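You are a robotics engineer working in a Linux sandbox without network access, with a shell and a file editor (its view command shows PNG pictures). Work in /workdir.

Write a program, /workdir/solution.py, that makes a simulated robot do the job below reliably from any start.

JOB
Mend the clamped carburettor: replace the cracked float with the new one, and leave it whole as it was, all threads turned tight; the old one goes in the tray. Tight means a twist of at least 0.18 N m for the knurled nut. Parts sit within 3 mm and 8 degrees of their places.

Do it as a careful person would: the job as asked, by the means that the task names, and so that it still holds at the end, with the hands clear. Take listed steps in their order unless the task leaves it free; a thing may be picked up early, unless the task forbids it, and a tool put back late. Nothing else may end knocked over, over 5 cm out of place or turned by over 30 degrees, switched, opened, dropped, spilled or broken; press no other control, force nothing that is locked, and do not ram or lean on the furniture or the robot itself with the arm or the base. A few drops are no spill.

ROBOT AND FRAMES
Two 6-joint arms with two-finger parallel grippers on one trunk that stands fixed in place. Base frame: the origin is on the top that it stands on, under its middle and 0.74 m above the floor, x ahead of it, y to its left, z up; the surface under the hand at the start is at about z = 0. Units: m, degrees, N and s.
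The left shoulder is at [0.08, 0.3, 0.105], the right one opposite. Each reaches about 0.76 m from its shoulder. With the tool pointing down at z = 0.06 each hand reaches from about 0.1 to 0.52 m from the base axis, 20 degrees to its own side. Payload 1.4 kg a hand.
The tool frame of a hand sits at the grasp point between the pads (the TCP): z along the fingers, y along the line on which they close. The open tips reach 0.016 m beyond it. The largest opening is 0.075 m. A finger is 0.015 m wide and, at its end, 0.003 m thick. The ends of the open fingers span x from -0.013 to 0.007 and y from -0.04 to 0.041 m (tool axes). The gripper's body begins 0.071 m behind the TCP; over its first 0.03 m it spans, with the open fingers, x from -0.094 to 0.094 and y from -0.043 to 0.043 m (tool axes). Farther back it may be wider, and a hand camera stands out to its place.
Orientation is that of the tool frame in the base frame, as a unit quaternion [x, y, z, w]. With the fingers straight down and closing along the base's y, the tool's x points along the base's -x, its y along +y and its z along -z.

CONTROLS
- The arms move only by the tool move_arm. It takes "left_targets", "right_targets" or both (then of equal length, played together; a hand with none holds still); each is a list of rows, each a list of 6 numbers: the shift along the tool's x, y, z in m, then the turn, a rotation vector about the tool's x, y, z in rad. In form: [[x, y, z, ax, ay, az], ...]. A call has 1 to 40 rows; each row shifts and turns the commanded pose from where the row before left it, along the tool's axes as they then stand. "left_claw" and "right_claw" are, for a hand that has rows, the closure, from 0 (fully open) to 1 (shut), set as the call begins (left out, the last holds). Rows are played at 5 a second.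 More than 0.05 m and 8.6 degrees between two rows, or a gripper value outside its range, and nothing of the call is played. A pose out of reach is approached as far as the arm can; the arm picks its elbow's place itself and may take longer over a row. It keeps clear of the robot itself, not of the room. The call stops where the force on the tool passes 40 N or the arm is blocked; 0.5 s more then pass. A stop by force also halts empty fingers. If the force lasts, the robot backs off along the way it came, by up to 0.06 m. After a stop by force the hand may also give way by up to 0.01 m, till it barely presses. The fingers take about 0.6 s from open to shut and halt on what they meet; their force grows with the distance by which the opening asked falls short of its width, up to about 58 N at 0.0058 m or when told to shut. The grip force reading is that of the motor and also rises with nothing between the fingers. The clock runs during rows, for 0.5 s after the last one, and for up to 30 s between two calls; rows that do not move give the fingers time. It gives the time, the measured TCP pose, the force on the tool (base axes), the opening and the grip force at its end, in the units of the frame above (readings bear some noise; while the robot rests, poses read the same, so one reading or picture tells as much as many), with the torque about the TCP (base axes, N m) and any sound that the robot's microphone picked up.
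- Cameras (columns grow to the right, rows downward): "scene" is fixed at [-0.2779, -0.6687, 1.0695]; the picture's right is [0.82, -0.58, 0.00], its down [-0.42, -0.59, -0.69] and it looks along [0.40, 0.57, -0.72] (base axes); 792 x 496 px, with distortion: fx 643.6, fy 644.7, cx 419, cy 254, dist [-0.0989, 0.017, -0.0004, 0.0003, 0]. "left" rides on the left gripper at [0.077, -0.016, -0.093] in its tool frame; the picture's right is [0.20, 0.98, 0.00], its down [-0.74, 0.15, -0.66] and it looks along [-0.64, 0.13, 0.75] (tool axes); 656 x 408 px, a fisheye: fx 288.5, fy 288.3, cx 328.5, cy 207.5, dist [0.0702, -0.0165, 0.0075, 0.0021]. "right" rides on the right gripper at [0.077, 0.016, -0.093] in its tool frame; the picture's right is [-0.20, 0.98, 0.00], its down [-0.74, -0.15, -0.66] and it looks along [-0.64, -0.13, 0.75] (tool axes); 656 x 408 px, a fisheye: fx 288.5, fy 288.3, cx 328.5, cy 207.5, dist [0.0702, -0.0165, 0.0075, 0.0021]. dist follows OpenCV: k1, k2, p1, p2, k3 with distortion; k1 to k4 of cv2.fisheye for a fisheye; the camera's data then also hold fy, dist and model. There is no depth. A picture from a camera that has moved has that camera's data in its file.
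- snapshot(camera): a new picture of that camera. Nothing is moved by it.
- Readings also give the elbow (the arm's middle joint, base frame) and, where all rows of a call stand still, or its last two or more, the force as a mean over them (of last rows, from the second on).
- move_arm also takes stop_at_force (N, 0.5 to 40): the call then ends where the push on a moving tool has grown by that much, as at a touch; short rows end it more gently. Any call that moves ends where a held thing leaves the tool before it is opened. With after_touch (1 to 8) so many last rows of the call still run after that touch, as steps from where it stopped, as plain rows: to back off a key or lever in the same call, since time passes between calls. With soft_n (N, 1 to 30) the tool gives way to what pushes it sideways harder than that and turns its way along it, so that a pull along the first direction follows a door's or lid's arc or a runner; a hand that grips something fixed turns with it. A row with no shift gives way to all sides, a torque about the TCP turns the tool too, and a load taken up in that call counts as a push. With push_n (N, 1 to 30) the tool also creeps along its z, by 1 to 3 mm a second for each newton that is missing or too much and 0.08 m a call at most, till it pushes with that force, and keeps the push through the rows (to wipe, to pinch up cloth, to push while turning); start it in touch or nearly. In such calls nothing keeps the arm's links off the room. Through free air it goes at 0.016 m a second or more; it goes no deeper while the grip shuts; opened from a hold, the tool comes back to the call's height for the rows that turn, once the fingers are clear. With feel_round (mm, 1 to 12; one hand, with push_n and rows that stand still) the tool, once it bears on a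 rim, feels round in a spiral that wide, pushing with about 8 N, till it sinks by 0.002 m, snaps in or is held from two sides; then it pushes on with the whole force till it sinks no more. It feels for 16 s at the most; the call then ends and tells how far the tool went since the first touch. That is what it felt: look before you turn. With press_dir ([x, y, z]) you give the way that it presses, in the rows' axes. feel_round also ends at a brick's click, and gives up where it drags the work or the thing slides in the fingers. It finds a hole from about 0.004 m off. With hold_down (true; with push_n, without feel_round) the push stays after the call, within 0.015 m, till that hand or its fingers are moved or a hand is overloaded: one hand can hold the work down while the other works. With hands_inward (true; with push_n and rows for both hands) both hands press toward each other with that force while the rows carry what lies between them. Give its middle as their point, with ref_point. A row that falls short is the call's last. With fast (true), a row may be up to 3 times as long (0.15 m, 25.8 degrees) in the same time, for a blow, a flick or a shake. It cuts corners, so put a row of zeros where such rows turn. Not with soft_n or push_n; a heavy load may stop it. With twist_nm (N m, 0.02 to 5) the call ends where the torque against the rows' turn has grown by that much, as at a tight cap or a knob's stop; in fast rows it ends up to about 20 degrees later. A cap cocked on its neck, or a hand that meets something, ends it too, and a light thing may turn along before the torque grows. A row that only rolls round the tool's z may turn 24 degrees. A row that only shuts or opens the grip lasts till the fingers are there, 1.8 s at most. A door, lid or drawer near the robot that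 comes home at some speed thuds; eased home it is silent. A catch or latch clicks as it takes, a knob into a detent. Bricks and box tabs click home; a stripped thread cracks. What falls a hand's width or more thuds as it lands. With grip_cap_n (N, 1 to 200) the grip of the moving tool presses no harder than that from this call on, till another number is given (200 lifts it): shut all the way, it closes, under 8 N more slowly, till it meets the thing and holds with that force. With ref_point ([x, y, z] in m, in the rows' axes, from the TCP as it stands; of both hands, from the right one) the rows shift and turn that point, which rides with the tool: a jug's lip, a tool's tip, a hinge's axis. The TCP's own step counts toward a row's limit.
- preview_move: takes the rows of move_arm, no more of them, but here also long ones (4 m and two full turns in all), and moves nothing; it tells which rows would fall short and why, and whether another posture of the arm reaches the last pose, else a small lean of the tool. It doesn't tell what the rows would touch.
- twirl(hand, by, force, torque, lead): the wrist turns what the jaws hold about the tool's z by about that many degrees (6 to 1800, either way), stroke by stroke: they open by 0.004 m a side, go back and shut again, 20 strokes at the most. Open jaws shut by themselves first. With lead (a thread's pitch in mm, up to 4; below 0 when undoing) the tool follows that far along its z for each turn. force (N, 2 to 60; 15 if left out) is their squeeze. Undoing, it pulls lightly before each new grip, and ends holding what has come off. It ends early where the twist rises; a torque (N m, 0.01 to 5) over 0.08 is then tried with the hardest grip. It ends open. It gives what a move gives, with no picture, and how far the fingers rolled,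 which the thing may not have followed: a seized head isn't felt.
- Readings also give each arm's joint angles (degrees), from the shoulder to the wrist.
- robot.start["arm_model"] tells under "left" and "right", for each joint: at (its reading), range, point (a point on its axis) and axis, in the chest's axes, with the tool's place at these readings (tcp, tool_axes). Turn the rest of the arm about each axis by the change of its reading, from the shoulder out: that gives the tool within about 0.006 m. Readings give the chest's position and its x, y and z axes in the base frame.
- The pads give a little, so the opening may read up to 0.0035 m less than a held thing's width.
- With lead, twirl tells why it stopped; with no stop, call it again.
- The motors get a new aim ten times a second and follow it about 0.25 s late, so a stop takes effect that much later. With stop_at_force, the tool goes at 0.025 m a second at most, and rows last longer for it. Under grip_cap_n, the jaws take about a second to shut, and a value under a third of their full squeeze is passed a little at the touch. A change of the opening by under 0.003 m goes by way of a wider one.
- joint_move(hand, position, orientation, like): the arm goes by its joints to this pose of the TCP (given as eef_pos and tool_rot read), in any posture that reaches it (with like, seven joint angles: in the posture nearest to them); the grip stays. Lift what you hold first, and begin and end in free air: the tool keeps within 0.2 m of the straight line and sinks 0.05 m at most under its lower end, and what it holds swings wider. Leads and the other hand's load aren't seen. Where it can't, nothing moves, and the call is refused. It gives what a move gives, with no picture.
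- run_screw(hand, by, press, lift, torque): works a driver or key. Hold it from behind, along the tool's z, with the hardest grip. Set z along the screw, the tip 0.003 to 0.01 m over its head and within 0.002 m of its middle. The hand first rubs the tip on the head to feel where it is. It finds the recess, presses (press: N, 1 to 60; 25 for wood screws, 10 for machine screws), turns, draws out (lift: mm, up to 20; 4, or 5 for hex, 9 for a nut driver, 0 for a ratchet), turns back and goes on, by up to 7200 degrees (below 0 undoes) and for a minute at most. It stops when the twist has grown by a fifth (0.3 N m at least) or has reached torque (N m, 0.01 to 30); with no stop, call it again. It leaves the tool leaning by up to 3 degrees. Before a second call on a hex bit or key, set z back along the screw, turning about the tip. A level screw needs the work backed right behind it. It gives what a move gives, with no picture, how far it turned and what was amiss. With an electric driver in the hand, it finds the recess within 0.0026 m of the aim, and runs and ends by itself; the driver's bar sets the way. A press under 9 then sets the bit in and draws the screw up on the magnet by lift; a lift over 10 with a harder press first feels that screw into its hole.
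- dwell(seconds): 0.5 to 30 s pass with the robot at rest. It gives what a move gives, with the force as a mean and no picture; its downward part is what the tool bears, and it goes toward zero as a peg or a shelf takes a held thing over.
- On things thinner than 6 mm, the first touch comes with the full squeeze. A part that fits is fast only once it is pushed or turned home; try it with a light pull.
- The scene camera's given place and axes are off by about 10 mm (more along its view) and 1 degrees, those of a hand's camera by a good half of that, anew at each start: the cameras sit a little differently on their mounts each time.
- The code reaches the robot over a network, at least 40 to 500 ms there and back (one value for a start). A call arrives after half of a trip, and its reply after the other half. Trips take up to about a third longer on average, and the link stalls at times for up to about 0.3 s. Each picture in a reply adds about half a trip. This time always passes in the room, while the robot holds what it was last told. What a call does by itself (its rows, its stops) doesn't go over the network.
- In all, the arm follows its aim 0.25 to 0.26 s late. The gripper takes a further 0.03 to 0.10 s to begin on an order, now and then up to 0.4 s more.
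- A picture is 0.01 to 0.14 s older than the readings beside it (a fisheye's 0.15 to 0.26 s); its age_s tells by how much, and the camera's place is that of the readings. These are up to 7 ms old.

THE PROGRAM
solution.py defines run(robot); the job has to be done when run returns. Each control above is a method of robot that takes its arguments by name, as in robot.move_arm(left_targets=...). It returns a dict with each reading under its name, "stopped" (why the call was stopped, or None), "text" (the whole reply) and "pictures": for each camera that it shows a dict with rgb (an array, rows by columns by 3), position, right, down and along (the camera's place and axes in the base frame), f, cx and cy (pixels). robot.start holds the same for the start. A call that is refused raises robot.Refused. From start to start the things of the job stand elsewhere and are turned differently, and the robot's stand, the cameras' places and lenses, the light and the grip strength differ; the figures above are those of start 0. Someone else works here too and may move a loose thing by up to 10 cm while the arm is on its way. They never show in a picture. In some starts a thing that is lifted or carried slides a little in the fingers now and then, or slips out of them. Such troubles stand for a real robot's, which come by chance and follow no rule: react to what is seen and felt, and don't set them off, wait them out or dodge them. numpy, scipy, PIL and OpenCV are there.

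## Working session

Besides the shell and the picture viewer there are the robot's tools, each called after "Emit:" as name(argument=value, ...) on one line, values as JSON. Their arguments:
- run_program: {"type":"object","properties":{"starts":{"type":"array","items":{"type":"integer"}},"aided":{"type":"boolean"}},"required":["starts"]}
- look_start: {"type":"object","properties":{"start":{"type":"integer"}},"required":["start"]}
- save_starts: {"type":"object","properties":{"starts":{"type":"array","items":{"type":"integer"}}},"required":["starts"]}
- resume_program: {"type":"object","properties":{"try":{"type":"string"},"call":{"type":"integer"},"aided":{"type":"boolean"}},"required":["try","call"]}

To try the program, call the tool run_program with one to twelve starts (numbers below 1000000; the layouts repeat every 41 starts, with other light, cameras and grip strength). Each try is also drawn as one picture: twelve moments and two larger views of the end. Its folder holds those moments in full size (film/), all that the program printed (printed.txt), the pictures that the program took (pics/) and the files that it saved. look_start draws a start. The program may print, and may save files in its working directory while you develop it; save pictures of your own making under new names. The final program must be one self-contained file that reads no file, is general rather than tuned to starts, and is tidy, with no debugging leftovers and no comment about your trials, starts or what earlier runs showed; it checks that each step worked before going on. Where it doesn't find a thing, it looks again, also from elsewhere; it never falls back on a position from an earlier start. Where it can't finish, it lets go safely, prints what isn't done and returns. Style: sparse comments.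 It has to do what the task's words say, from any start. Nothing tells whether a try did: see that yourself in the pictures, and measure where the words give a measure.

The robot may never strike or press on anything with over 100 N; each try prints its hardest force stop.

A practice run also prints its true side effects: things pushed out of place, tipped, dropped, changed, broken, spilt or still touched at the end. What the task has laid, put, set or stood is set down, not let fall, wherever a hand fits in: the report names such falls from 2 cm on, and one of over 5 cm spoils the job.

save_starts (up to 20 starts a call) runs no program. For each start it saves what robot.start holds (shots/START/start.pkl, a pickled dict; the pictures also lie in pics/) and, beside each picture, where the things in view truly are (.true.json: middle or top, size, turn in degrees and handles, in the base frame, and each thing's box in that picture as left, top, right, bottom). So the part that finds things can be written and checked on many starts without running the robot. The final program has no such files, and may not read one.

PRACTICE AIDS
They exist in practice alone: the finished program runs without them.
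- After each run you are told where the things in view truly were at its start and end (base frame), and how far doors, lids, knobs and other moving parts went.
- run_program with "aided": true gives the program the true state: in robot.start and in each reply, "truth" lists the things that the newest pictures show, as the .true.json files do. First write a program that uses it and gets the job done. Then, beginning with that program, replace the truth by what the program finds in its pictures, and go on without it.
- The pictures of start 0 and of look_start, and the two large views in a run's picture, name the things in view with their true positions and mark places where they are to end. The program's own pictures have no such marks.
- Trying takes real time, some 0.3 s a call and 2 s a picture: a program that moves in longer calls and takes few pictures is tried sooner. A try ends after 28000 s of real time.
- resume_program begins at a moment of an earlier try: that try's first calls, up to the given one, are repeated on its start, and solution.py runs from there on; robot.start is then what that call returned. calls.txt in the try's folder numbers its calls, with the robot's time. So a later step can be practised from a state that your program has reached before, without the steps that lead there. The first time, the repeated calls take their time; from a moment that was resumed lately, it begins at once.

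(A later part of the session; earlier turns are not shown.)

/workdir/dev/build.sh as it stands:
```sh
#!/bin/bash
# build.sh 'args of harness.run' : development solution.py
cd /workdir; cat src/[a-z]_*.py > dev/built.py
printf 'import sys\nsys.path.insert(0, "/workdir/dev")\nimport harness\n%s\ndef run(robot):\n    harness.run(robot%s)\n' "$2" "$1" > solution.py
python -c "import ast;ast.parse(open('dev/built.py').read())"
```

```bash
cd /workdir; cat src/f_bench.py
```

```text
# ---------------------------------------------------------------- the bench

HIGH = 0.15
# An outline seen from close by lies a little inside the true one, so the part seems farther off than it is.
NEAR_SCALE = 0.993
TURNS = np.radians([0, 30, -30, 60, -60, 90, -90])
# Points on a finger, and on the gripper's body and camera, in the tool frame.
FINGER, WRIST = (np.vstack([np.linspace(a, b, 7) for a, b in lines]) * MM for lines in (
    (((-7, 3, 16), (-75, 18, -65)), ((7, 3, 16), (8, 25, -70))),
    (((-94, 0, -71), (-80, 60, -71)), ((8, 0, -80), (94, 0, -75)), ((94, 30, -75), (94, 30, -115)),
     ((-94, 0, -71), (-120, 0, -190)))))


def hand(opening=OPEN):
    return np.vstack([points for side in (-1, 1) for points in (finger(FINGER, side, opening), finger(WRIST, side, 0))])


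class Bench:
    """Where things are known or thought to be, and how to move among them."""

    def __init__(self, robot):
        self.robot = robot
        self.arms = [Arm(robot, side) for side in ('left', 'right')]
        self.parts = self.nut, self.cup, self.old, self.new = make_parts()
        self.mounted = [self.old, self.cup, self.nut]
        self.carb = self.leaflet = self.tray = None
        self.leaflet_score, self.tray_score, self.scene_error = 0.25, 0.4, np.zeros(2)
        self.taken = []

    def gaps(self, P, ignore=()):
        """Least distance of some points from each of the things that stand about."""
        drums = [((0, 0), 0.06, 0.12)]
        for arm in self.arms:
            drums += [(arm.chain.base + (0, side), 0.06, 0.01) for side in (-0.06, 0.06)]
            drums.append((arm.chain.base, 0.068, 0.13) if arm in ignore else (arm.chain.base, 0.1, 0.5))
        drums += [(p.place, p.radius, p.height) for p in self.parts if p.place is not None and p not in ignore]
        if self.tray is not None and 'tray' not in ignore:
            drums.append((self.tray[:2, 3], 0.07, 0.024))
        if self.carb is not None and 'carburettor' not in ignore:
            drums += [(self.carb[:2, 3], radius, top) for radius, top in ((0.075, 0.012), (0.05, 0.07), (0.028, 0.115))]
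        gaps = [np.maximum(np.linalg.norm(P[:, :2] - xy, axis=1) - radius, P[:, 2] - top).min()
                for xy, radius, top in drums]
        return np.array(gaps + [self.off_leaflet(P).min() - 0.012])

    def off_leaflet(self, P):
        """How far each of some points lies outside the leaflet."""
        if self.leaflet is None:
            return np.ones(len(P))
        x, y, z = apply(inv(self.leaflet), P).T
        return np.max([np.abs(x) - 0.21, (z - 0.008) / 2 - y * 0.866, -y, y - 0.19, z - 0.265], 0)

    def headroom(self, arm, T):
        return self.gaps(apply(T, hand()), [arm, 'carburettor']).min()

    def in_tray(self, xy):
        return self.tray is not None and (np.abs(apply(inv(self.tray), [*xy, 0])[:2]) < [0.042, 0.032]).all()

    def on_carb(self, xy):
        return dist(xy, self.carb[:3, 3]) < 0.03

    def strain(self, arm, poses, part=None):
        """How much speaks against some tool poses at one place; under 4 is good."""
        xy, yaw = poses[0][:2, 3], heading(poses[0])
        ignore = [arm, part] + ['tray'] * int(self.in_tray(xy)) + ['carburettor'] * self.on_carb(xy)
        gaps = np.min([self.gaps(apply(T, hand(part.opening if part else OPEN)), ignore) for T in poses], 0)
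        snags = sum(dist(xy, T[:3, 3]) < 0.03 and abs(wrap(heading(T) - yaw)) < 20 * DEG for T in arm.snags)
        turn = abs(wrap(yaw - arm.chain.bearing(xy)))
        return turn / 2 + arm.lean(poses[-1]) / DEG + np.maximum(0.02 - gaps, 0).sum() / 0.006 + 4 * snags

    def stance(self, arm, xy, part=None):
        """Strain and heading of the best way for this arm to work at a place from straight above."""
        heights = (0.085, 0.138) if self.on_carb(xy) else (0.02, 0.055)
        return min((self.strain(arm, [down(xy, z, yaw) for z in heights], part), yaw)
                   for yaw in arm.chain.bearing(xy) + TURNS)

    def withdraw(self, arms):
        for arm in arms:
            if np.linalg.norm((arm.tool - self.home(arm))[:3, 3]) > 0.03:
                self.swing(arm, self.home(arm))

    def travel(self, arm, goal):
        self.withdraw(other for other in self.arms if other is not arm)
        self.swing(arm, goal)

    def swing(self, arm, goal):
        """Rise, swing round the arm's base over everything but the leaflet, and come down."""
        if arm.astray:
            arm.glide(shifted(arm.tool, UP * max(0, min(0.03, HIGH - arm.tool[2, 3]))), free=False)
            arm.resume()
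        chain, start, z = arm.chain, arm.tool, max(HIGH, goal[2, 3])
        if arm.load:
            z = max(z, STUD_TOP + 0.016 + apply(arm.grip, arm.load.solid)[:, 2].max())
        ends = np.array([(dist(T[:3, 3], chain.base), chain.bearing(T[:3, 3]),
                          wrap(heading(T) - chain.bearing(T[:3, 3]))) for T in (start, goal)])
        if dist(start[:3, 3], goal[:3, 3]) < 0.025 and abs(ends[1, 2] - ends[0, 2]) < 10 * DEG:
            z = max(start[2, 3], goal[2, 3])
        options = []
        for tuck in (0.6, 0.32, 0.28, 0.24, 0.2, 0.16):
            knots = [ends[0], *np.minimum(ends, [tuck, np.inf, np.inf]), ends[1]]
            polar = [ends[0]]
            for a, b in zip(knots, knots[1:]):
                rows = np.abs(b - a) / [0.03, 5.5 * DEG, 7 * DEG]
                polar += list(np.linspace(a, b, int(np.ceil(max(rows[0], rows[1] + rows[2]))) + 1)[1:])
            path = [down(chain.base + r * np.array([np.cos(b), np.sin(b)]), z, b + turn) for r, b, turn in polar]
            room = np.array([self.headroom(arm, T) for T in path])
            options.append((min(room.min() - min(room[0], room[-1], 0.025), -0.002) + tuck / 100, path))
        path = max(options, key=lambda option: option[0])[1]
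        arm.follow(join([start, path[0]], 0.02) + path[1:] + join([path[-1], goal], 0.02))

    def home(self, arm):
        out = np.sign(arm.chain.base[1]) * 40 * DEG
        return down(arm.chain.base + 0.16 * np.array([np.cos(out), np.sin(out)]), HIGH, out)

    def overview(self, picture):
        """Note the leaflet, the tray and the carburettor's likely places in a picture of the scene camera."""
        view = View(picture)
        view.T[:2, 3] += self.scene_error
        (score, T), = sweep(view, LEAFLET_PATTERN, grid((0.33, 0.15), (0.13, 0.3), 0.01),
                            np.arange(-126, -53, 4) * DEG, 1)
        dbg('leaflet', score, T[:2, 3], heading(T) / DEG)
        if score > self.leaflet_score:
            self.leaflet, self.leaflet_score = T, min(score, 0.6)
        self.cover_leaflet(view)
        plates = sweep(view, PLATE_PATTERN, grid(*BENCH, 0.008), np.arange(0, 180, 15) * DEG)
        (score, T), = sweep(view, TRAY_PATTERN, grid(*BENCH, 0.012), np.arange(0, 180, 20) * DEG, 1)
        dbg('tray', score, T[:2, 3], 'plates', [(round(s, 2), T[:2, 3]) for s, T in plates])
        if score > self.tray_score:
            self.tray, self.tray_score = T, score
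        return view, plates

    def fresh_overview(self):
        self.withdraw(self.arms)
        return self.overview(self.robot.snapshot(camera='scene')['pictures']['scene'])

    def cover_leaflet(self, view):
        if self.leaflet is not None:
            view.cover(view.hidden, inv(view.T) @ self.leaflet @ pose(None, [0, 0.015, 0]), LEAFLET, 0)
        return view

    def cover_carb(self, view):
        solids = [lathe((28, 0), (28, 66)), BODY, lathe((9, 66), (9, 108))]
        for solid in solids + [part.solid + UP * part.seat for part in self.mounted]:
            view.cover(view.hidden, inv(view.T) @ self.carb, solid, 0)
        return view

    def cover_fixtures(self, view):
        view.cover(view.hidden, inv(view.T) @ self.carb, box(116, 96, 0, 8), 0)
        return self.cover_leaflet(self.cover_carb(view))

    def vantage(self, arm, xy, back=0.03):
        """A pose from which the hand's camera has a good view round a place."""
        bearing = arm.chain.bearing(xy)
        reach = np.clip(dist(xy, arm.chain.base) - back, 0.15, 0.32)
        for r in np.arange(reach, 0.149, -0.02):
            T = down(arm.chain.base + r * np.array([np.cos(bearing), np.sin(bearing)]), HIGH, bearing)
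            if self.headroom(arm, T) > 0.02:
                break
        return T

    def nearest(self, xy):
        return min(self.arms, key=lambda arm: dist(xy, arm.chain.base))

    def lookouts(self, hints):
        """Bring a hand to one place after another to look from: over the hints first, then all over the bench."""
        posts = [(self.nearest(xy), xy, 0.03) for xy in hints]
        posts += [(arm, arm.chain.base + radius * pointing(-np.sign(arm.chain.base[1]) * bearing * DEG)[:2], 0)
                  for radius, bearings in ((0.16, (-20, 25, 70)), (0.27, (-20, 25, 70)), (0.2, (-65, 100)))
                  for arm in self.arms for bearing in bearings]
        for arm, xy, back in posts:
            try:
                self.travel(arm, self.vantage(arm, xy, back))
            except Blocked:
                continue
            yield arm

    def fit_carb(self, view, guess, search=12):
        model, spread = carburettor_model(self.mounted), [0.01] * 3 + [3 * DEG] * 3
        first = Fit(view, model, inv(view.T) @ guess, spread, search)
        if first.count < 80 or first.shares[-1] < 0.4:
            return None
        # The plate alone leaves the tilt uncertain, and the top may then settle on wrong edges.
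        fits = [Fit(view, model, nudge(first.T, np.radians([0, 0, 0, a, b, 0])), spread, reaches=(4, 3, 2, 2))
                for a, b in ((0, 0), (2, 0), (-2, 0), (0, 2), (0, -2))]
        fit = max([first] + fits, key=lambda fit: fit.count and fit.support + np.mean(fit.shares))
        dbg('carb fit', len(self.mounted), round(fit.support, 2), np.array(fit.shares), fit.count)
        return fit if fit.support > 0.45 and fit.shares[-1] > 0.65 else None

    def seek_carb(self, view, centre, half):
        for score, T in sweep(view, PLATE_PATTERN, grid(centre, half, 0.006), np.arange(0, 180, 7.5) * DEG, 2):
            dbg('plate', score, T[:2, 3], heading(T) / DEG)
            for guess in (T, T @ upright((0, 0), 0, np.pi / 2)) if score > 0.35 else ():
                fit = self.fit_carb(view, guess, 20)
                if fit:
                    return fit

    def place_carb(self, near):
        """Put the carburettor where the arms' sightings of it ask for the least joint offsets."""
        arms = [arm for arm in self.arms if arm.sighting]
        x = least_squares(lambda x: np.concatenate([arm.offsets_for(upright(x[:2], 0, x[2])) for arm in arms]),
                          [*near[:2, 3], heading(near)], diff_step=1e-3, max_nfev=8).x
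        self.carb = upright(x[:2], 0, x[2])
        for arm in arms:
            arm.offsets = arm.offsets_for(self.carb)
        dbg('carb', x[:2] * 1000, x[2] / DEG, *[arm.offsets / DEG for arm in arms])

    def find_carb(self, plates):
        for arm in self.lookouts(likeliest(plates, 0.45)):
            fit = self.seek_carb(self.cover_leaflet(arm.look()), arm.tool[:2, 3], 0.16)
            if fit and dist(arm.tool[:3, 3], (fit.view.T @ fit.T)[:3, 3]) > 0.065:
                self.travel(arm, self.vantage(arm, (fit.view.T @ fit.T)[:2, 3]))
                fit = self.seek_carb(self.cover_leaflet(arm.look()), arm.tool[:2, 3], 0.16)
            if fit:
                break
        else:
            raise GiveUp('the carburettor is nowhere to be seen')
        for other in self.arms:
            other.sighting = None
        arm.register(fit.T)
        self.place_carb(fit.view.T @ fit.T)

    def survey(self):
        """Find the carburettor, correct the scene camera by it, and find the other things."""
        pictures = [self.robot.start['pictures']['scene']]
        plates = self.overview(pictures[0])[1]
        self.withdraw(self.arms)
        pictures.append(self.robot.snapshot(camera='scene')['pictures']['scene'])
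        plates += self.overview(pictures[1])[1]
        self.find_carb(plates)
        for xy in likeliest(plates, 0.6)[:1]:
            if dist(xy, self.carb[:3, 3]) < 0.06:
                self.scene_error += self.carb[:2, 3] - xy
        self.leaflet_score, self.tray_score = 0.25, 0.4
        self.seek(self.new, [self.overview(picture)[0] for picture in pictures])

    def sight(self, arm):
        """Look at the carburettor, and correct the arm's offsets by it."""
        view, known = arm.look(), arm.sighting is not None
        if arm.load:
            self.check_grip(arm, view)
        fit = known and self.fit_carb(view, self.carb) or self.seek_carb(view, self.carb[:2, 3], 0.12)
        if not fit:
            self.find_carb(self.fresh_overview()[1])
            raise Setback('the carburettor was not where it had been')
        T = min((rolled(fit.T, turn) for turn in (0, np.pi)),
                key=lambda T: abs(wrap(heading(view.T @ T) - heading(self.carb))))
        seen = view.T @ T
        dbg('sight', arm.side, 'off by', (apply(seen, UP * STUD_TOP) - apply(self.carb, UP * STUD_TOP)) * 1000)
        shift = dist(apply(seen, UP * STUD_TOP), self.carb[:2, 3]) + 0.1 * abs(wrap(heading(seen) - heading(self.carb)))
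        moved = shift > (0.025 if known else 0.075)
        for other in self.arms if moved else ():
            other.sighting = None
        arm.register(T)
        if moved or not known:
            self.place_carb(seen)
        arm.offsets = arm.offsets_for(self.carb)
        view.T = arm.tool @ arm.camera
        dbg('offsets', arm.offsets / DEG)
        dbg_held(self, arm)
        if moved:
            raise Setback('the carburettor has been moved')
        return view

    def gauge(self, view, part):
        """Measure how far a part stands over its seat; False if it is not seen on the carburettor."""
        seat = inv(view.T) @ shifted(self.carb, UP * part.seat)
        spread = [part.play, part.play, 2 * MM, 0.1 * DEG, 0.1 * DEG, 1e-4]
        fit = best(Fit(view, part.silhouette, seat @ pose(None, UP * lift * MM), spread, reaches=(3, 2, 2))
                   for lift in (0, 2, 4, 6, 8))
        dbg('gauge', part.name, fit.support, fit.count, (inv(seat) @ fit.T)[:3, 3] * 1000, part.merit(fit))
        if fit.support > 0.5:
            part.lift = (inv(seat) @ fit.T)[2, 3]
        return fit.support > 0.5

    def check_grip(self, arm, view):
        """Measure how the load sits in the fingers, where it may have slid, and mask it in the view."""
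        part, spread = arm.load, [4 * MM, 0.5 * MM, 4 * MM, 0.3 * DEG, DEG, 1e-4]
        fits = [Fit(view, part.model, inv(arm.camera) @ shifted(arm.grip, UP * slide * MM), spread, 9)
                for slide in (0, 6, 12, 18)]
        fit = fits[0] if fits[0].support > best(fits).support - 0.1 else best(fits)
        dbg('grip', part.name, np.array([f.support for f in fits]), (arm.camera @ fit.T)[:3, 3] * 1000, difference(arm.grip, arm.camera @ fit.T) * 1000)
        if fit.support > 0.35:
            arm.grip = arm.camera @ farther(fit.T, NEAR_SCALE)
        view.cover(view.hidden, inv(arm.camera) @ arm.grip, part.solid, 3)

    def spot(self, view, part, around, half):
        """True pose of a loose part near a place, or None."""
        others = [p for p in self.parts if p is not part and p.place is not None and not p.fallen
                  and abs(p.finish[0] - part.finish[0]) < 10]
        if part.fallen:
            stride = min(half / 2, 0.028)
            places = grid(around, half - stride / 2, stride)
            places = places[self.off_leaflet(np.pad(places, ((0, 0), (0, 1)))) > -stride]
            candidates = part.strays(view, places, stride)
        else:
            candidates = part.candidates(view, grid(around, half, 0.002))
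        found = [(0.58 if part.fallen else 0.54, None)]
        for score, centre in candidates:
            if any(dist(centre, p.place) < p.radius + part.radius / 2 for p in others):
                continue
            prior = 0.2 * (score - 0.6) - 0.12 * sum(dist(centre, xy) < 0.02 for xy in part.duds)
            fits = [(prior, fit) for fit in part.fits(view, centre)]
            if part.fallen and self.gaps(centre[None] * [1, 1, 0], [part, *self.arms]).min() < part.radius + 0.01:
                fits += [(prior - 0.12, fit) for fit in part.loose_fits(view, [centre])]
            for bonus, fit in fits:
                T = view.T @ fit.T
                P = apply(T, part.solid)
                dbg('spot', part.name, round(score, 2), bonus, np.array(fit.shares), fit.count, part.centre(T) * 1000, T[:3, 2], part.merit(fit))
                if abs(P[:, 2].min()) < 0.025 and self.off_leaflet(P).min() > -0.025:
                    found.append((part.merit(fit) + bonus - 0.04 * (abs(T[2, 2]) < 0.5), T))
        T = max(found, key=lambda f: f[0])[1]
        dbg('spotted', part.name, max(f[0] for f in found), T is not None and part.centre(T) * 1000)
        return part.posed(part.centre(T), part.top(view, T)) if T is not None and part.fallen else T

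    def perched(self, view, part):
        """True pose of a part that has fallen on top of the carburettor, or None."""
        xy, found = self.carb[:2, 3], [(0.55, None)]
        starts = [T for _, T in sweep(view, part.pattern, grid(xy, 0.024, 0.002), count=1, floor=part.seat + 3 * MM)]
        for fit in part.loose_fits(view, [part.centre(T) for T in starts + [upright(xy, part.seat + 3 * MM)]]):
            T = view.T @ fit.T
            dbg('perched', part.name, np.array(fit.shares), fit.count, (part.centre(T) - [*xy, 0]) * 1000, T[:3, 2], part.merit(fit))
            if self.on_carb(part.centre(T)) and -0.012 < apply(T, part.solid)[:, 2].min() - part.seat < 0.028:
                found.append((part.merit(fit), T))
        T = max(found, key=lambda f: f[0])[1]
        return T if T is None else part.posed(part.centre(T), part.top(view, T))

    def scan(self, arm, part, around, half):
        view, found = arm.look(), None
        if part.fallen and dist(arm.tool[:3, 3], self.carb[:3, 3]) < 0.06 and arm.tool[2, 3] > 0.11:
            found = self.perched(view, part)
        if found is None:
            if half > 0.05:
                (self.cover_carb if part.fallen else self.cover_fixtures)(view)
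            found = self.spot(view, part, around, half)
        return found

    def seek(self, part, scenes=()):
        """Find a part that is not where it was, or whose place is not yet known."""
        hints, part.place = [] if part.place is None else [part.place], None
        likely = [found for scene in scenes or self.fresh_overview()[:1]
                  for found in sweep(self.cover_fixtures(scene), part.pattern, grid(*BENCH, 0.003), count=2)]
        dbg('hints', [(round(s, 2), T[:2, 3]) for s, T in likely])
        for arm in self.lookouts(likeliest(likely, 0.55) + hints):
            found = self.scan(arm, part, arm.tool[:2, 3], 0.18)
            if found is not None:
                part.place = part.centre(found)[:2]
                return
        raise GiveUp(f'the {part.name} is nowhere to be seen')

    def find_tray(self, arm):
        """Look for the tray from where the hand is; the view if it shows."""
        view = self.cover_fixtures(arm.look())
        if arm.load:
            self.check_grip(arm, view)
        (score, T), = sweep(view, TRAY_PATTERN, grid(arm.tool[:2, 3], 0.15, 0.006), np.arange(0, 180, 9) * DEG, 1)
        spread = [0.02, 0.02, 0.01, DEG, DEG, 10 * DEG]
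        guesses = [T @ upright((0, 0), z, turn) for z in (0, -0.008, 0.008) for turn in (0, np.pi / 2)]
        guesses += [] if self.tray is None else [self.tray]
        fit = best(Fit(view, tray_model, inv(view.T) @ guess, spread, 18, (8, 6, 4, 3, 2)) for guess in guesses)
        found = view.T @ fit.T
        dbg('tray', score, fit.support, fit.count, found[:3, 3] * 1000)
        if score > 0.35 and fit.support > 0.45:
            self.tray, self.tray_score = upright(found[:2, 3], found[2, 3], heading(found)), 1
            return view

    def seek_tray(self):
        self.tray, self.tray_score = None, 0.4
        self.fresh_overview()
        for arm in self.lookouts([] if self.tray is None else [self.tray[:2, 3]]):
            if self.find_tray(arm):
                return
        raise GiveUp('the tray is nowhere to be seen')

    def bare(self, view, xy, radius):
        """Whether the bench shows no sharp edges round a place."""
        spots = grid(xy, radius, 2 * MM)
        spots = spots[np.linalg.norm(spots - xy, axis=1) < radius]
        uv = view.pixels(inv(view.T), np.c_[spots, np.zeros(len(spots))])
        uv = uv[view.shows(uv)]
        return not len(uv) or np.percentile(view.roughness(uv), 97) < 30

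    def free_spot(self, part, arms, tilts=(0,)):
        """A clear place on the bench, near the carburettor, where these arms can work with the hand so tilted."""
        spots = grid((0.2, 0), (0.1, 0.44), 0.02)
        reach = np.array([np.linalg.norm(spots - arm.chain.base, axis=1) for arm in arms])
        room = np.array([self.gaps(np.array([[*xy, 0.0]]), [part, *arms]).min() for xy in spots]) - part.radius
        cost = np.linalg.norm(spots - self.carb[:2, 3], axis=1) / 0.1 + np.maximum(0.06 - room, 0) / 0.01
        cost += (np.maximum(reach - 0.34, 0) + np.maximum(0.17 - reach, 0)).sum(0) / 0.03
        cost += np.maximum(spots[:, 0] - 0.26, 0) / 0.04
        for xy in self.taken:
            cost += 10 * (np.linalg.norm(spots - xy, axis=1) < 0.05)

        def strain(arm, xy):
            if not any(tilts):
                return self.stance(arm, xy, part)[0]
            return max(self.strain(arm, [down(xy, 0.02, arm.chain.bearing(xy) + turn, tilt)], part)
                       for turn in TURNS[-2:] for tilt in tilts)

        ranked = cost.argsort()[:60 if any(tilts) else 8]
        return spots[min(ranked, key=lambda i: cost[i] + sum(strain(arm, spots[i]) for arm in arms))]
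```

```bash
cd /workdir; cat src/g_job.py
```

```text
# ---------------------------------------------------------------- handling

SQUEEZE = 40
TILT = 38 * DEG
SQUARE = 12 * DEG


def quarters(pitch):
    """By how many quarter turns a load of this pitch is off upright once a tilting hand has laid it down."""
    return np.sign(pitch) * np.ceil(max(abs(pitch) - TILT - 24 * DEG, 0) / (np.pi / 2))


def grasp_pose(part, where, yaw, tilt):
    """Tool pose with the pads well over the middle of a part, and the fingertips clear of its floor."""
    T = down((0, 0), 0, yaw, tilt)
    T = backed(shifted(T, part.centre(where)), 5 * MM)
    floor = apply(where, part.solid)[:, 2].min()
    lowest = max(floor + 3 * MM, GASKET + 7 * MM if floor > GASKET / 2 else -1)
    return shifted(T, UP * max(0, lowest - apply(T, TIP_CORNERS)[:, 2].min()))


def clear_of(part, where, goal, gap):
    """A grasp pose drawn back till the fingertips are a gap away from the part."""
    return backed(goal, TIP + gap - apply(inv(goal) @ where, part.solid)[:, 2].min())


class Handler(Bench):
    """Taking parts up and setting them down."""

    def holding(self, arm, xy, z, yaw):
        """Tool pose that holds the load upright, with its underside at a place."""
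        return upright(xy, z, yaw) @ inv(arm.grip)

    def resting(self, arm, xy, floor, yaw):
        """Tool pose that lays the load on a floor, as near to upright as the hand can tilt it."""
        T = down((0, 0), 0, yaw, np.clip(arm.pitch - quarters(arm.pitch) * np.pi / 2, -TILT, TILT))
        lowest = apply(T, np.vstack([apply(arm.grip, arm.load.solid), TIP_CORNERS]))[:, 2].min()
        return shifted(T, [*(xy - arm.load.centre(T @ arm.grip)[:2]), floor - lowest])

    def carb_stance(self, arm):
        return self.stance(arm, self.carb[:2, 3])

    def carb_arms(self):
        """The arms that can work on the carburettor, the better one first."""
        ranked = sorted(self.arms, key=lambda a: self.carb_stance(a)[0] + 3 * dist(self.carb[:3, 3], a.chain.base))
        return ranked[:1] + [arm for arm in ranked[1:] if self.carb_stance(arm)[0] < 1.5]

    def table_arms(self, xy, part=None, slack=0):
        """The arms that can work at a place on the bench, the better one first."""
        strains = {arm: self.stance(arm, xy, part)[0] for arm in self.arms}
        ranked = sorted(self.arms, key=lambda arm: strains[arm] + 10 * dist(xy, arm.chain.base))
        return [arm for arm in ranked if strains[arm] <= max(1.5, strains[ranked[0]]) + slack]

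    def inspect(self, arm, part, yaw):
        """Look from above at the part on top of the carburettor; if it is not there, it has fallen."""
        xy = self.carb[:2, 3]
        for turn in (0, -np.sign(wrap(yaw - arm.chain.bearing(xy)) or 1) * 40 * DEG):
            self.travel(arm, down(xy, HIGH, yaw + turn))
            if self.gauge(self.sight(arm), part):
                return self.travel(arm, down(xy, HIGH, yaw)) if turn else None
        self.mounted.pop().lose(xy)
        raise Setback(f'the {part.name} is not seen on the carburettor')

    def grasp(self, arm, part, where, goal):
        """Come down over a part that lies at a true pose, and close on it."""
        above, near = clear_of(part, where, goal, 4 * MM), backed(goal, 8 * MM)
        arm.follow(line(arm.tool, above, 0.012) + line(above, near, 6 * MM), opening=part.opening)
        dbg('near', part.name, 'miss', (arm.tool - near)[:3, 3] * 1000)
        arm.follow(line(near, shifted(goal, 0.5 * np.clip((near - arm.tool)[:3, 3], -5 * MM, 5 * MM)), 4 * MM))
        if arm.tool[2, 3] < goal[2, 3] - 3 * MM:
            arm.glide(goal, 2 * MM)
        dbg('grasp', part.name, 'miss', (arm.tool - goal)[:3, 3] * 1000, arm.force)
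        if arm.tool[2, 3] - goal[2, 3] > 10 * MM or not arm.shut(part, SQUEEZE):
            arm.snags.append(goal)
            arm.release()
            arm.glide(backed(above, 0.015), 0.012, free=False)
            raise Setback(f'the fingers missed the {part.name}')
        arm.hold(part, where)

    def take_off(self, arm, part):
        yaw = self.carb_stance(arm)[1]
        self.inspect(arm, part, yaw)
        xy = self.carb[:2, 3]
        where = upright(xy, part.seat + part.lift)
        self.grasp(arm, part, where, grasp_pose(part, where, yaw, 0))
        self.mounted.pop()
        arm.glide(self.holding(arm, xy, STUD_TOP + 0.014, yaw), 5 * MM)
        self.sight(arm)

    def plan_grasp(self, arm, part, where):
        """The best grasp across a part's round side; a part laid down here is taken so that it can be tipped up."""
        axis, options = where[:3, 2], []
        yaws = arm.chain.bearing(part.place) + TURNS
        if abs(axis[2]) < 0.95:
            yaws = np.arctan2(axis[1], axis[0]) + np.array([0, np.pi])
        for yaw in yaws:
            for tilt in (0, -20 * DEG, 20 * DEG, -TILT, TILT):
                goal, pitch = grasp_pose(part, where, yaw, tilt), wrap(leaning(axis, yaw) + tilt)
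                regrasps = abs(quarters(pitch)) + (abs(pitch) > SQUARE)
                cost = self.strain(arm, [goal, backed(goal, 0.04)], part) + abs(tilt) / TILT + 5 * regrasps
                cost += 6 * (abs(tilt) == TILT and part.axis is None)
                options.append((cost + 0.5 * (abs(wrap(yaw - heading(arm.tool))) > 10 * DEG), goal))
        goal = min(options, key=lambda option: option[0])[1]
        if self.strain(arm, [goal], part) > 14:
            raise GiveUp(f'the {part.name} lies where no hand can get at it')
        return goal

    def pick(self, arm, part):
        if arm.sighting is None:
            self.travel(arm, self.vantage(arm, self.carb[:2, 3]))
            self.sight(arm)
        self.travel(arm, self.vantage(arm, part.place, 0))
        where = self.scan(arm, part, part.place, 0.13)
        if where is None:
            self.seek(part)
            raise Setback(f'the {part.name} was not where it had been')
        part.place = part.centre(where)[:2]
        if arm not in self.table_arms(part.place, part, 3):
            raise Setback(f'the {part.name} is out of the {arm.side} hand\'s reach')
        goal = self.plan_grasp(arm, part, where)
        for _ in range(3):
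            dbg('plan', part.name, heading(goal) / DEG, leaning(-goal[:3, 2], heading(goal)) / -DEG, where[:3, 2])
            self.travel(arm, clear_of(part, where, goal, 0.025))
            where = self.scan(arm, part, part.place, 0.03)
            if where is None:
                part.duds.append(part.place)
                raise Setback(f'the {part.name} has been moved')
            part.place, before = part.centre(where)[:2], goal
            goal = self.plan_grasp(arm, part, where)
            if np.linalg.norm(difference(before, goal)[3:]) < 18 * DEG:
                self.grasp(arm, part, where, goal)
                part.fallen = where[2, 2] < 0.95 or abs(arm.pitch) > SQUARE
                if self.on_carb(goal[:3, 3]):
                    arm.glide(shifted(arm.tool, UP * max(HIGH - arm.tool[2, 3], 0.01)), 5 * MM)
                return
        raise Setback(f'it is not clear how the {part.name} lies')

    def lower(self, arm, goal):
        """Lower the load till it stands; False if something holds it up well above the goal."""
        poses = line(arm.tool, shifted(goal, UP * 0.012), 0.015)
        for depth in (-9 * MM, -16 * MM, -23 * MM):
            arm.follow(poses + line(poses[-1] if poses else arm.tool, shifted(goal, UP * depth), 3 * MM), free=False)
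            height, poses = arm.tool[2, 3] - goal[2, 3], []
            dbg('lower', depth, 'height', height * 1000, arm.force)
            if height - depth > (3 * MM if arm.force[2] > 3 else 7 * MM):
                break
        short = arm.short
        arm.relax()
        return height < 0.015 and not short

    def park(self, arm, arms):
        """Set the load down on the bench within reach of these arms, or where there is room to tip it up."""
        part, tipped = arm.load, abs(arm.pitch) > SQUARE
        for _ in range(4):
            if tipped:
                xy = self.free_spot(part, [arm], (-TILT, TILT))
                yaw = arm.chain.bearing(xy) + np.pi / 2 * (1 if wrap(heading(arm.tool) - arm.chain.bearing(xy)) > 0 else -1)
                zones = [(xy + offset * pointing(yaw)[:2], 0.04) for offset in (0, -0.1, 0.1)]
            else:
                xy = self.free_spot(part, arms)
                yaw, zones = self.stance(arm, xy, part)[1], [(xy, part.radius + 0.018)]
            dbg('park', part.name, xy, yaw / DEG, 'pitch', arm.pitch / DEG)
            self.travel(arm, down(xy, HIGH, arm.chain.bearing(xy) if tipped else yaw))
            view = self.cover_fixtures(arm.look())
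            self.check_grip(arm, view)
            if all(self.bare(view, *zone) for zone in zones):
                break
            self.taken.append(xy)
        goal = self.resting(arm, xy, 0, yaw)
        if tipped:
            self.travel(arm, shifted(goal, UP * 0.06))
        if not self.lower(arm, goal):
            self.taken.append(xy)
            raise Setback(f'something lies where the {part.name} was to stand')
        part.place, part.axis = part.centre(arm.carried)[:2], pointing(yaw, quarters(arm.pitch) * np.pi / 2)
        arm.release()
        if tipped:
            arm.glide(backed(arm.tool, 0.045), 0.01, free=False)

    def obtain(self, part, arms):
        """Get a part square into the hand of one of these arms, by way of the bench if need be."""
        for _ in range(14):
            arm = next((arm for arm in self.arms if arm.load is part), None)
            if arm in arms and not part.fallen:
                return arm
            if arm:
                self.park(arm, [arm, arms[0]])
                continue
            if part.place is None and part not in self.mounted:
                self.seek(part)
            able = self.carb_arms() if part in self.mounted else self.table_arms(part.place, part)
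            arm = next((arm for arm in able if arm in arms), able[0])
            (self.take_off if part in self.mounted else self.pick)(arm, part)
        raise GiveUp(f'the {part.name} cannot be got hold of')

    def align(self, arm, z, yaw):
        """Bring the load over the stud from a little higher up; gives the point that was aimed at."""
        xy = self.carb[:2, 3]
        aim = xy.copy()
        for again in (True, True, False):
            high = self.holding(arm, aim, z + 8 * MM, yaw)
            arm.follow(line(arm.tool, high, 4 * MM) + line(high, self.holding(arm, aim, z, yaw), 2.7 * MM))
            miss = arm.carried[:2, 3] - xy
            dbg('align', miss * 1000, (arm.carried[2, 3] - z) * 1000)
            if np.linalg.norm(miss) < 1.1 * MM or not again:
                return aim
            aim -= 0.4 * miss

    def circle(self, arm, z, yaw):
        """Feel for the hole in a spiral, bearing lightly on the stud."""
        turns = np.linspace(0, 1, 25)[1:]
        ring = (1 + 3.5 * turns) * MM * np.exp(6j * np.pi * turns)
        points = self.carb[:2, 3] + np.r_[np.c_[ring.real, ring.imag], np.zeros((2, 2))]
        arm.follow([self.holding(arm, xy, z, yaw) for xy in points], free=False)

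    def put_on(self, part, entry):
        """Slide a part down over the stud; entry is its height where its hole meets the stud's top."""
        arm = self.obtain(part, self.carb_arms())
        xy, yaw = self.carb[:2, 3], self.carb_stance(arm)[1]
        self.travel(arm, self.holding(arm, xy, STUD_TOP + 0.014, yaw))
        self.sight(arm)
        if entry < STUD_TOP - 0.01:
            arm.glide(self.holding(arm, xy, entry + 0.02, yaw))
            self.sight(arm)
        aim = self.align(arm, entry + 5 * MM, yaw)
        arm.glide(self.holding(arm, aim, entry - 9 * MM, yaw), 2.5 * MM, free=False)
        dbg('entry', (arm.carried[:3, 3] - [*xy, 0]) * 1000, arm.force)
        if arm.carried[2, 3] > entry - 4.5 * MM:
            self.circle(arm, entry - 9 * MM, yaw)
            dbg('circled', (arm.carried[:3, 3] - [*xy, 0]) * 1000, arm.force)
        if arm.carried[2, 3] < entry - 4.5 * MM:
            arm.glide(self.holding(arm, xy, part.seat - 6 * MM, yaw), 4 * MM, free=False)
        dbg('seat', (arm.carried[:3, 3] - [*xy, 0]) * 1000, arm.force)
        if arm.carried[2, 3] > part.seat + 4 * MM:
            raise Setback(f'the {part.name} does not go down over the stud')
        arm.relax()
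        arm.release()
        part.lift = 0.0
        self.mounted.append(part)
```

```bash
cd /workdir; cat src/h_job.py; cat dev/harness.py
```

```text
# ---------------------------------------------------------------- the job

LIGHT, HARD = 20, 45
STROKE = 200 * DEG
ADVANCE = 1 * MM * STROKE / (2 * np.pi)
THREAD = 6 * MM
NUT_GAP = 0.043
NUT_GRIP = 0.121
TWIST = 0.34


class Job(Handler):

    def __init__(self, robot):
        super().__init__(robot)
        self.idle_twists, self.false_starts = [0.06], 0

    def reach_nut(self, arm, turn):
        """Measure the nut's height, and bring the open fingers round it."""
        yaw = arm.chain.bearing(self.carb[:2, 3]) + turn
        self.inspect(arm, self.nut, yaw)
        arm.glide(down(self.carb[:2, 3], NUT_GRIP + MM, yaw), 4 * MM, opening=NUT_GAP)

    def pinch_nut(self, arm, squeeze):
        if not arm.shut(self.nut, squeeze):
            raise Setback('the fingers missed the nut')

    def strokes(self, arm, way, squeezes, **options):
        """Turn the nut (way +1 screws it on); after each stroke, yields whether it went all the way."""
        nut = self.nut
        for squeeze in squeezes:
            self.pinch_nut(arm, squeeze)
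            sag = np.clip(NUT_GRIP - arm.tool[2, 3], -3 * MM, 3 * MM)
            start = shifted(arm.command, UP * 0.6 * sag)
            whole = arm.roll(way * STROKE, **options)
            dbg('stroke', way, 'lift', nut.lift * 1000, 'sag', sag * 1000, arm.force, arm.torque, (arm.tool - self.carb)[:2, 3] * 1000)
            if arm.width < 2 * nut.radius - 6 * MM:
                raise Setback('the nut has left the fingers')
            nut.lift = np.clip(nut.lift - way * ADVANCE, 0, THREAD)
            yield whole
            back = [rolled(start, way * STROKE * share) for share in (1, 1, 1, 0.5, 0, 0)]
            if arm.astray or not arm.play(back, opening=NUT_GAP):
                raise Setback('the hand was held up at the nut')

    def comes_up(self, arm):
        """Pull lightly on the nut, and tell whether it follows."""
        z = arm.tool[2, 3]
        arm.glide(shifted(arm.tool, UP * 0.011), 3 * MM, free=False)
        dbg('pull', (arm.tool[2, 3] - z) * 1000, arm.force)
        return arm.tool[2, 3] - z > 3 * MM and arm.force[2] > -5

    def free_nut(self, arm):
        nut = self.nut
        self.reach_nut(arm, -STROKE / 2)
        for whole in self.strokes(arm, -1, [HARD] + [30] * 14):
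            depth = arm.tool[2, 3] - nut.seat - nut.lift
            if whole and nut.lift > THREAD - 1.3 * ADVANCE and self.comes_up(arm):
                break
        else:
            raise Setback('the nut has not come off')
        arm.hold(self.mounted.pop(), arm.tool @ down((0, 0), depth, 0))
        arm.glide(shifted(arm.tool, UP * 0.012), 4 * MM, opening=0, grip_cap_n=SQUEEZE)
        self.sight(arm)

    def start_nut(self, arm):
        """Set the nut on the stud and give it its first turn."""
        xy, nut = self.carb[:2, 3], self.nut
        yaw = arm.chain.bearing(xy) + STROKE / 2
        self.travel(arm, self.holding(arm, xy, STUD_TOP + 0.02, yaw))
        self.sight(arm)
        aim = self.align(arm, STUD_TOP + 5 * MM, yaw)
        arm.glide(self.holding(arm, aim, STUD_TOP - 6 * MM, yaw), 2.5 * MM, free=False)
        dbg('nut down', (arm.carried[:3, 3] - [*xy, 0]) * 1000, arm.force)
        arm.play([rolled(arm.command, STROKE * k / 20) for k in range(1, 21)], twist_nm=0.2)
        if self.comes_up(arm):
            self.false_starts += 1
            if self.false_starts % 2 == 0:
                nut.fallen = True
            raise Setback('the thread did not catch')
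        arm.relax()
        arm.release()
        nut.lift = THREAD - ADVANCE
        self.mounted.append(nut)

    def run_down(self, arm):
        """Screw the nut on with a light grip, which slips before the thread can come to harm."""
        count = int(np.ceil(self.nut.lift / ADVANCE)) + 1
        for done, whole in enumerate(self.strokes(arm, 1, [LIGHT] * count, twist_nm=0.16), 1):
            if not whole or done == count:
                return arm.release()
            if self.nut.lift > MM:
                self.idle_twists.append(arm.torque[2])

    def tighten(self, arm):
        """Turn on in small steps till three readings running show the twist, over what a free nut takes."""
        self.pinch_nut(arm, HARD)
        idle, turned, readings = max(np.median(self.idle_twists), 0.04), 0, []
        while len(readings) < 3:
            twist = arm.torque[2] - idle
            dbg('tighten', turned / DEG, twist, idle, (arm.chain.solve(arm.command, arm.q, limited=False) - arm.q)[5] / DEG)
            readings = readings + [twist] if np.mean(readings + [twist]) > TWIST else []
            step = 0 if readings else np.clip((TWIST - twist) / 0.03, 2, 6) * DEG
            turned += step
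            if turned > 100 * DEG or not arm.roll(step):
                raise Setback('the nut has not come tight')
        arm.release()
        print(f'The nut took a twist of {np.mean(readings):.2f} N m.')

    def unscrew(self):
        arm = self.carb_arms()[0]
        if self.nut in self.mounted:
            self.free_nut(arm)
        self.park(self.obtain(self.nut, [arm]), [arm])

    def lift_cup(self):
        arms = self.carb_arms()[:1]
        self.park(self.obtain(self.cup, arms), arms)

    def scrapped(self, arm):
        """Look whether the cracked float lies in the tray."""
        view = self.find_tray(arm)
        found = view and self.spot(view, self.old, self.tray[:2, 3], 0.045)
        return found is not None and self.in_tray(self.old.centre(found)[:2])

    def scrap(self):
        if self.tray is None:
            self.seek_tray()
        if self.old.place is not None and self.in_tray(self.old.place):
            arm = self.table_arms(self.tray[:2, 3], self.old)[0]
            self.travel(arm, self.vantage(arm, self.tray[:2, 3]))
            if self.scrapped(arm):
                return
        arm = self.obtain(self.old, self.table_arms(self.tray[:2, 3], self.old))
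        for z in (0.13, 0.085, 0.085):
            xy = self.tray[:2, 3]
            if arm not in self.table_arms(xy, self.old, 3):
                raise Setback(f'the tray is out of the {arm.side} hand\'s reach')
            yaw = self.stance(arm, xy, self.old)[1]
            self.travel(arm, down(xy, z, yaw))
            if not self.find_tray(arm):
                self.seek_tray()
                raise Setback('the tray was not where it had been')
            if z < 0.1 and dist(xy, self.tray[:3, 3]) < 0.02:
                break
        if not self.lower(arm, self.resting(arm, self.tray[:2, 3], self.tray[2, 3] + TRAY_FLOOR, yaw)):
            raise Setback('the float does not go into the tray')
        arm.release()
        self.old.place = arm.tool[:2, 3]
        arm.glide(down(xy, 0.11, yaw), 0.015)
        if not self.scrapped(arm):
            raise Setback('the cracked float is not seen in the tray')

    def fit(self, part, entry):
        if part not in self.mounted or part.lift > 3 * MM:
            self.put_on(part, entry)
        arm = self.nearest_hand()
        self.inspect(arm, part, self.carb_stance(arm)[1])
        if part.lift > 3 * MM:
            raise Setback(f'the {part.name} does not sit on its seat')

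    def nearest_hand(self):
        return min(self.carb_arms(), key=lambda arm: dist(self.carb[:3, 3], arm.tool[:3, 3]))

    def fit_float(self):
        self.fit(self.new, STUD_TOP)

    def fit_cup(self):
        self.fit(self.cup, STUD_TOP - 0.0325)

    def screw_on(self):
        nut = self.nut
        if nut not in self.mounted:
            self.start_nut(self.obtain(nut, self.carb_arms()))
        arm = self.nearest_hand()
        self.reach_nut(arm, STROKE / 2)
        before = nut.lift
        self.run_down(arm)
        self.reach_nut(arm, 40 * DEG)
        if nut.lift > 1.5 * MM:
            if nut.lift > before - ADVANCE:
                self.free_nut(arm)
            raise Setback('the nut has not run down')
        self.tighten(arm)

    def check(self):
        """Look once more at the nut, and take the hands away."""
        arm = self.nearest_hand()
        for turn in TURNS[:3]:
            self.travel(arm, down(self.carb[:2, 3], HIGH, self.carb_stance(arm)[1] + turn))
            if self.gauge(self.sight(arm), self.nut) and self.nut.lift < 2.5 * MM:
                return self.withdraw(self.arms)
        raise GiveUp('the nut does not look seated')

    def take_stock(self):
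        """Open the fingers where they are shut on no load. What slipped out near the carburettor may lie on it."""
        for arm in self.arms:
            part, arm.dropped = arm.dropped, None
            if part and dist(part.place, self.carb[:3, 3]) < 0.1:
                part.lose(self.carb[:3, 3])
            if arm.closed and not arm.load:
                arm.release()

    def abandon(self):
        """Set down what is held, and take the hands away."""
        for arm in self.arms:
            if arm.load:
                self.park(arm, [arm])
        self.withdraw(self.arms)


STEPS = [('find the carburettor', Job.survey), ('unscrew the nut', Job.unscrew), ('lift off the cup', Job.lift_cup),
         ('put the cracked float in the tray', Job.scrap), ('fit the new float', Job.fit_float),
         ('fit the cup', Job.fit_cup), ('screw the nut tight', Job.screw_on), ('check the work', Job.check)]


def attempt(job, step):
    for _ in range(14):
        try:
            job.take_stock()
            return step(job)
        except (Setback, job.robot.Refused) as setback:
            print(f'Trying again: {setback}.')
    raise GiveUp('too many tries went wrong')


def run(robot):
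    job = Job(robot)
    for done, (_, step) in enumerate(STEPS):
        try:
            attempt(job, step)
        except GiveUp as reason:
            print(f'Stopped: {reason}. Not done: ' + '; '.join(name for name, _ in STEPS[done:]) + '.')
            with suppress(GiveUp):
                attempt(job, Job.abandon)
            return
    print('Done.')
"""Development wrapper: logging, checkpoints."""
import sys, pickle, glob, os, time, traceback
sys.path.insert(0,'/workdir/dev')
import numpy as np
np.set_printoptions(precision=2,suppress=True,linewidth=170)
import built as B
KNOWN=('time_s','left_','right_','left joints','right joints','taken','stops so far','chest','stopped','text','pictures','truth')
class Proxy:
    slips=[]; near=9
    def __init__(s,robot,n=0):
        s.robot,s.start,s.Refused,s.n,s.t,s.truth,s.log=robot,robot.start,robot.Refused,n,robot.start.get('time_s',0),robot.start.get('truth'),[]
    def __getattr__(s,name):
        f=getattr(s.robot,name)
        def call(**kw):
            arm=s.slips and name=='move_arm' and [a for a in s.job.arms if a.load and a.side+'_targets' in kw and B.dist(a.tool[:3,3],s.job.carb[:3,3])<s.near]
            if arm:
                arm=arm[0]; key=arm.side+'_targets'; rows=kw[key]; k=s.slips[0]; m=len(rows) if s.near>1 else min(len(rows),12); s.slips[0]-=m
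                if k<m:
                    slips,s.slips=s.slips[1:],[]
                    if k: call(**{**kw,key:rows[:k]})
                    call(**{key:rows[k:k+3],arm.side+'_claw':1-(arm.width+.012)/.075})
                    r=call(**{key:[[0]*6],arm.side+'_claw':1}); s.slips=slips
                    B.dbg('#### INJECT',arm.load.name,np.array(r[arm.side+'_eef_pos'])*1000,'carb',s.job.carb[:2,3]*1000,'width',r[arm.side+'_width'])
                    return dict(r,stopped='injected')
            r=f(**kw); s.n+=1; s.t=r.get('time_s',s.t)
            if r.get('pictures'):
                s.picture=list(r['pictures'].values())[0]; s.truth=r.get('truth')
                if kw.get('camera')=='scene': s.log.append(dict(kind='scene',n=s.n,picture=s.picture,truth=s.truth))
            s.reply=r
            odd={k:v for k,v in r.items() if not k.startswith(KNOWN)}
            if odd or r.get('stopped'): B.dbg('REPLY',name,r.get('stopped'),odd,'widths',r.get('left_width'),r.get('right_width'))
            return r
        return call
def setup(proxy,state):
    out=open('dbg.txt','w',buffering=1)
    def dbg(*a): print('[%d %.0f]'%(proxy.n,proxy.t),*[round(float(x),3) if isinstance(x,(float,np.floating)) else x for x in a],file=out)
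    def say(*a): dbg('>>>',*a); print('[%d]'%proxy.n,*a)
    B.print=say
    def dbg_view(arm,view):
        job=state['job']; fr=sys._getframe(2)
        proxy.log.append(dict(kind='hand',n=proxy.n,caller=fr.f_code.co_name,caller2=fr.f_back.f_code.co_name,picture=proxy.picture,truth=proxy.truth,side=arm.side,tool=arm.tool,camera=arm.camera,width=arm.width,q=arm.q,offsets=arm.offsets,
            load=arm.load and arm.load.name,grip=arm.grip,carb=job.carb,leaflet=job.leaflet,mounted=[p.name for p in job.mounted],part=getattr(fr.f_locals.get('part'),'name',None),duds={p.name:list(p.duds) for p in job.parts},around=fr.f_locals.get('around'),half=fr.f_locals.get('half'),fallen={p.name:(p.fallen,p.axis) for p in job.parts},tray=job.tray,places={p.name:p.place for p in job.parts}))
        if proxy.truth: dbg('  truth',' '.join('%s%s%s'%(t['name'].split()[0][:5],np.round(np.array(t['centre'][:2]+t['foot_top_z'][:1])*1000).astype(int).tolist(),'T%d'%t['tilt'] if t['tilt']>1 else '') for t in proxy.truth if t['name'] in ('knurled nut','float cup','cracked float','new float','tray')))
    def dbg_follow(arm,Q,led,ok):
        state.setdefault('follows',[]).append(dict(n=proxy.n,side=arm.side,Q=np.array(Q),led=np.array(led),q=arm.q,ok=ok,force=arm.force,load=arm.load and arm.load.name))
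    def dbg_held(job,arm):
        tr={t['name']:t for t in proxy.truth or []}
        t=arm.load and tr.get({'nut':'knurled nut','cup':'float cup'}.get(arm.load.name,arm.load.name))
        if t and 'clamped carburettor' in tr:
            want=np.r_[np.array(t['centre'][:2])-tr['clamped carburettor']['centre'][:2],t['foot_top_z'][0]]
            err=B.apply(arm.carried,B.UP*arm.load.height/2)-B.UP*arm.load.height/2-job.carb[:3,3]-want
            dbg('  HELD ERR',arm.load.name,'tool axes',err@arm.tool[:3,:3]*1000)
    B.dbg,B.dbg_view,B.dbg_follow,B.dbg_held=dbg,dbg_view,dbg_follow,dbg_held
def save(job,proxy,k):
    job.robot=None
    for a in job.arms: a.robot=None
    pickle.dump((job,proxy.n,k),open(f'ck{k}.pkl','wb'))
    job.robot=proxy
    for a in job.arms: a.robot=proxy
    B.dbg('== checkpoint',k)
def run(robot,ck=None,extra=None,stop=99,inject=0,seed=0,gap=330,near=9,skip=()):
    state={}; proxy=Proxy(robot); setup(proxy,state); t0=time.time()
    try:
        if ck:
            job,proxy.n,first=pickle.load(open(glob.glob(f'/workdir/runs/{ck[0]}*/ck{ck[1]}.pkl')[0],'rb')); job.robot=proxy; job.__dict__.setdefault('leaflet_score',.6)
            for a in job.arms: a.robot=proxy; a.__dict__.setdefault('dropped',None)
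            for p,f in zip(job.parts,B.make_parts()): f.place=p.place; f.lift=getattr(p,'lift',0.); f.fallen=getattr(p,'fallen',False); f.axis=getattr(p,'axis',None); f.duds=getattr(p,'duds',[]); p.__dict__.update(f.__dict__)
        else: job,first=B.Job(proxy),0
        state['job']=proxy.job=job
        proxy.near=near
        if inject and not any(s in os.getcwd() for s in skip): proxy.slips=list(np.random.default_rng(seed+int(robot.start['pictures']['scene']['rgb'].sum())).integers(5,gap,inject))
        for k in range(first,min(stop,len(B.STEPS))):
            B.dbg('=====',B.STEPS[k][0],'real %.0f'%(time.time()-t0)); B.attempt(job,B.STEPS[k][1]); save(job,proxy,k+1)
        if extra: extra(job,proxy)
        B.print('FINISHED')
    except (B.GiveUp,B.Setback) as e: B.print('GAVE UP',e)
    except Exception: B.print(traceback.format_exc())
    finally:
        for e in proxy.log: e['picture']=dict(e['picture'],rgb=B.cv2.imencode('.png',np.ascontiguousarray(e['picture']['rgb']))[1])
        pickle.dump(proxy.log,open('log.pkl','wb')); pickle.dump(state.get('follows'),open('follows.pkl','wb')); print('real',time.time()-t0,'robot',proxy.t)
```

```bash
cd /workdir; dev/build.sh '' ''; cat solution.py; cp -r src dev/src_v26; cat dev/sum.sh
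```

```text
import sys
sys.path.insert(0, "/workdir/dev")
import harness

def run(robot):
    harness.run(robot)
#!/bin/bash
# sum.sh run_start [from call] [lines]
grep -E '>>>|INJECT|plan|truth|REPLY|gauge|grasp|shut|park|lower|pull|entry|seat|circled|nut down' /workdir/runs/$1/dbg.txt | awk -v n=${2:-0} '{c=substr($1,2)+0} c>=n' | sed 's/tray\[[^]]*\]//; s/; the commanded pose is now the measured one//' | awk '/truth/{k=$0; sub(/^[^]]*\]/,"",k); if(k==last) next; last=k} {print}' | head -${3:-40} | cut -c1-170
```

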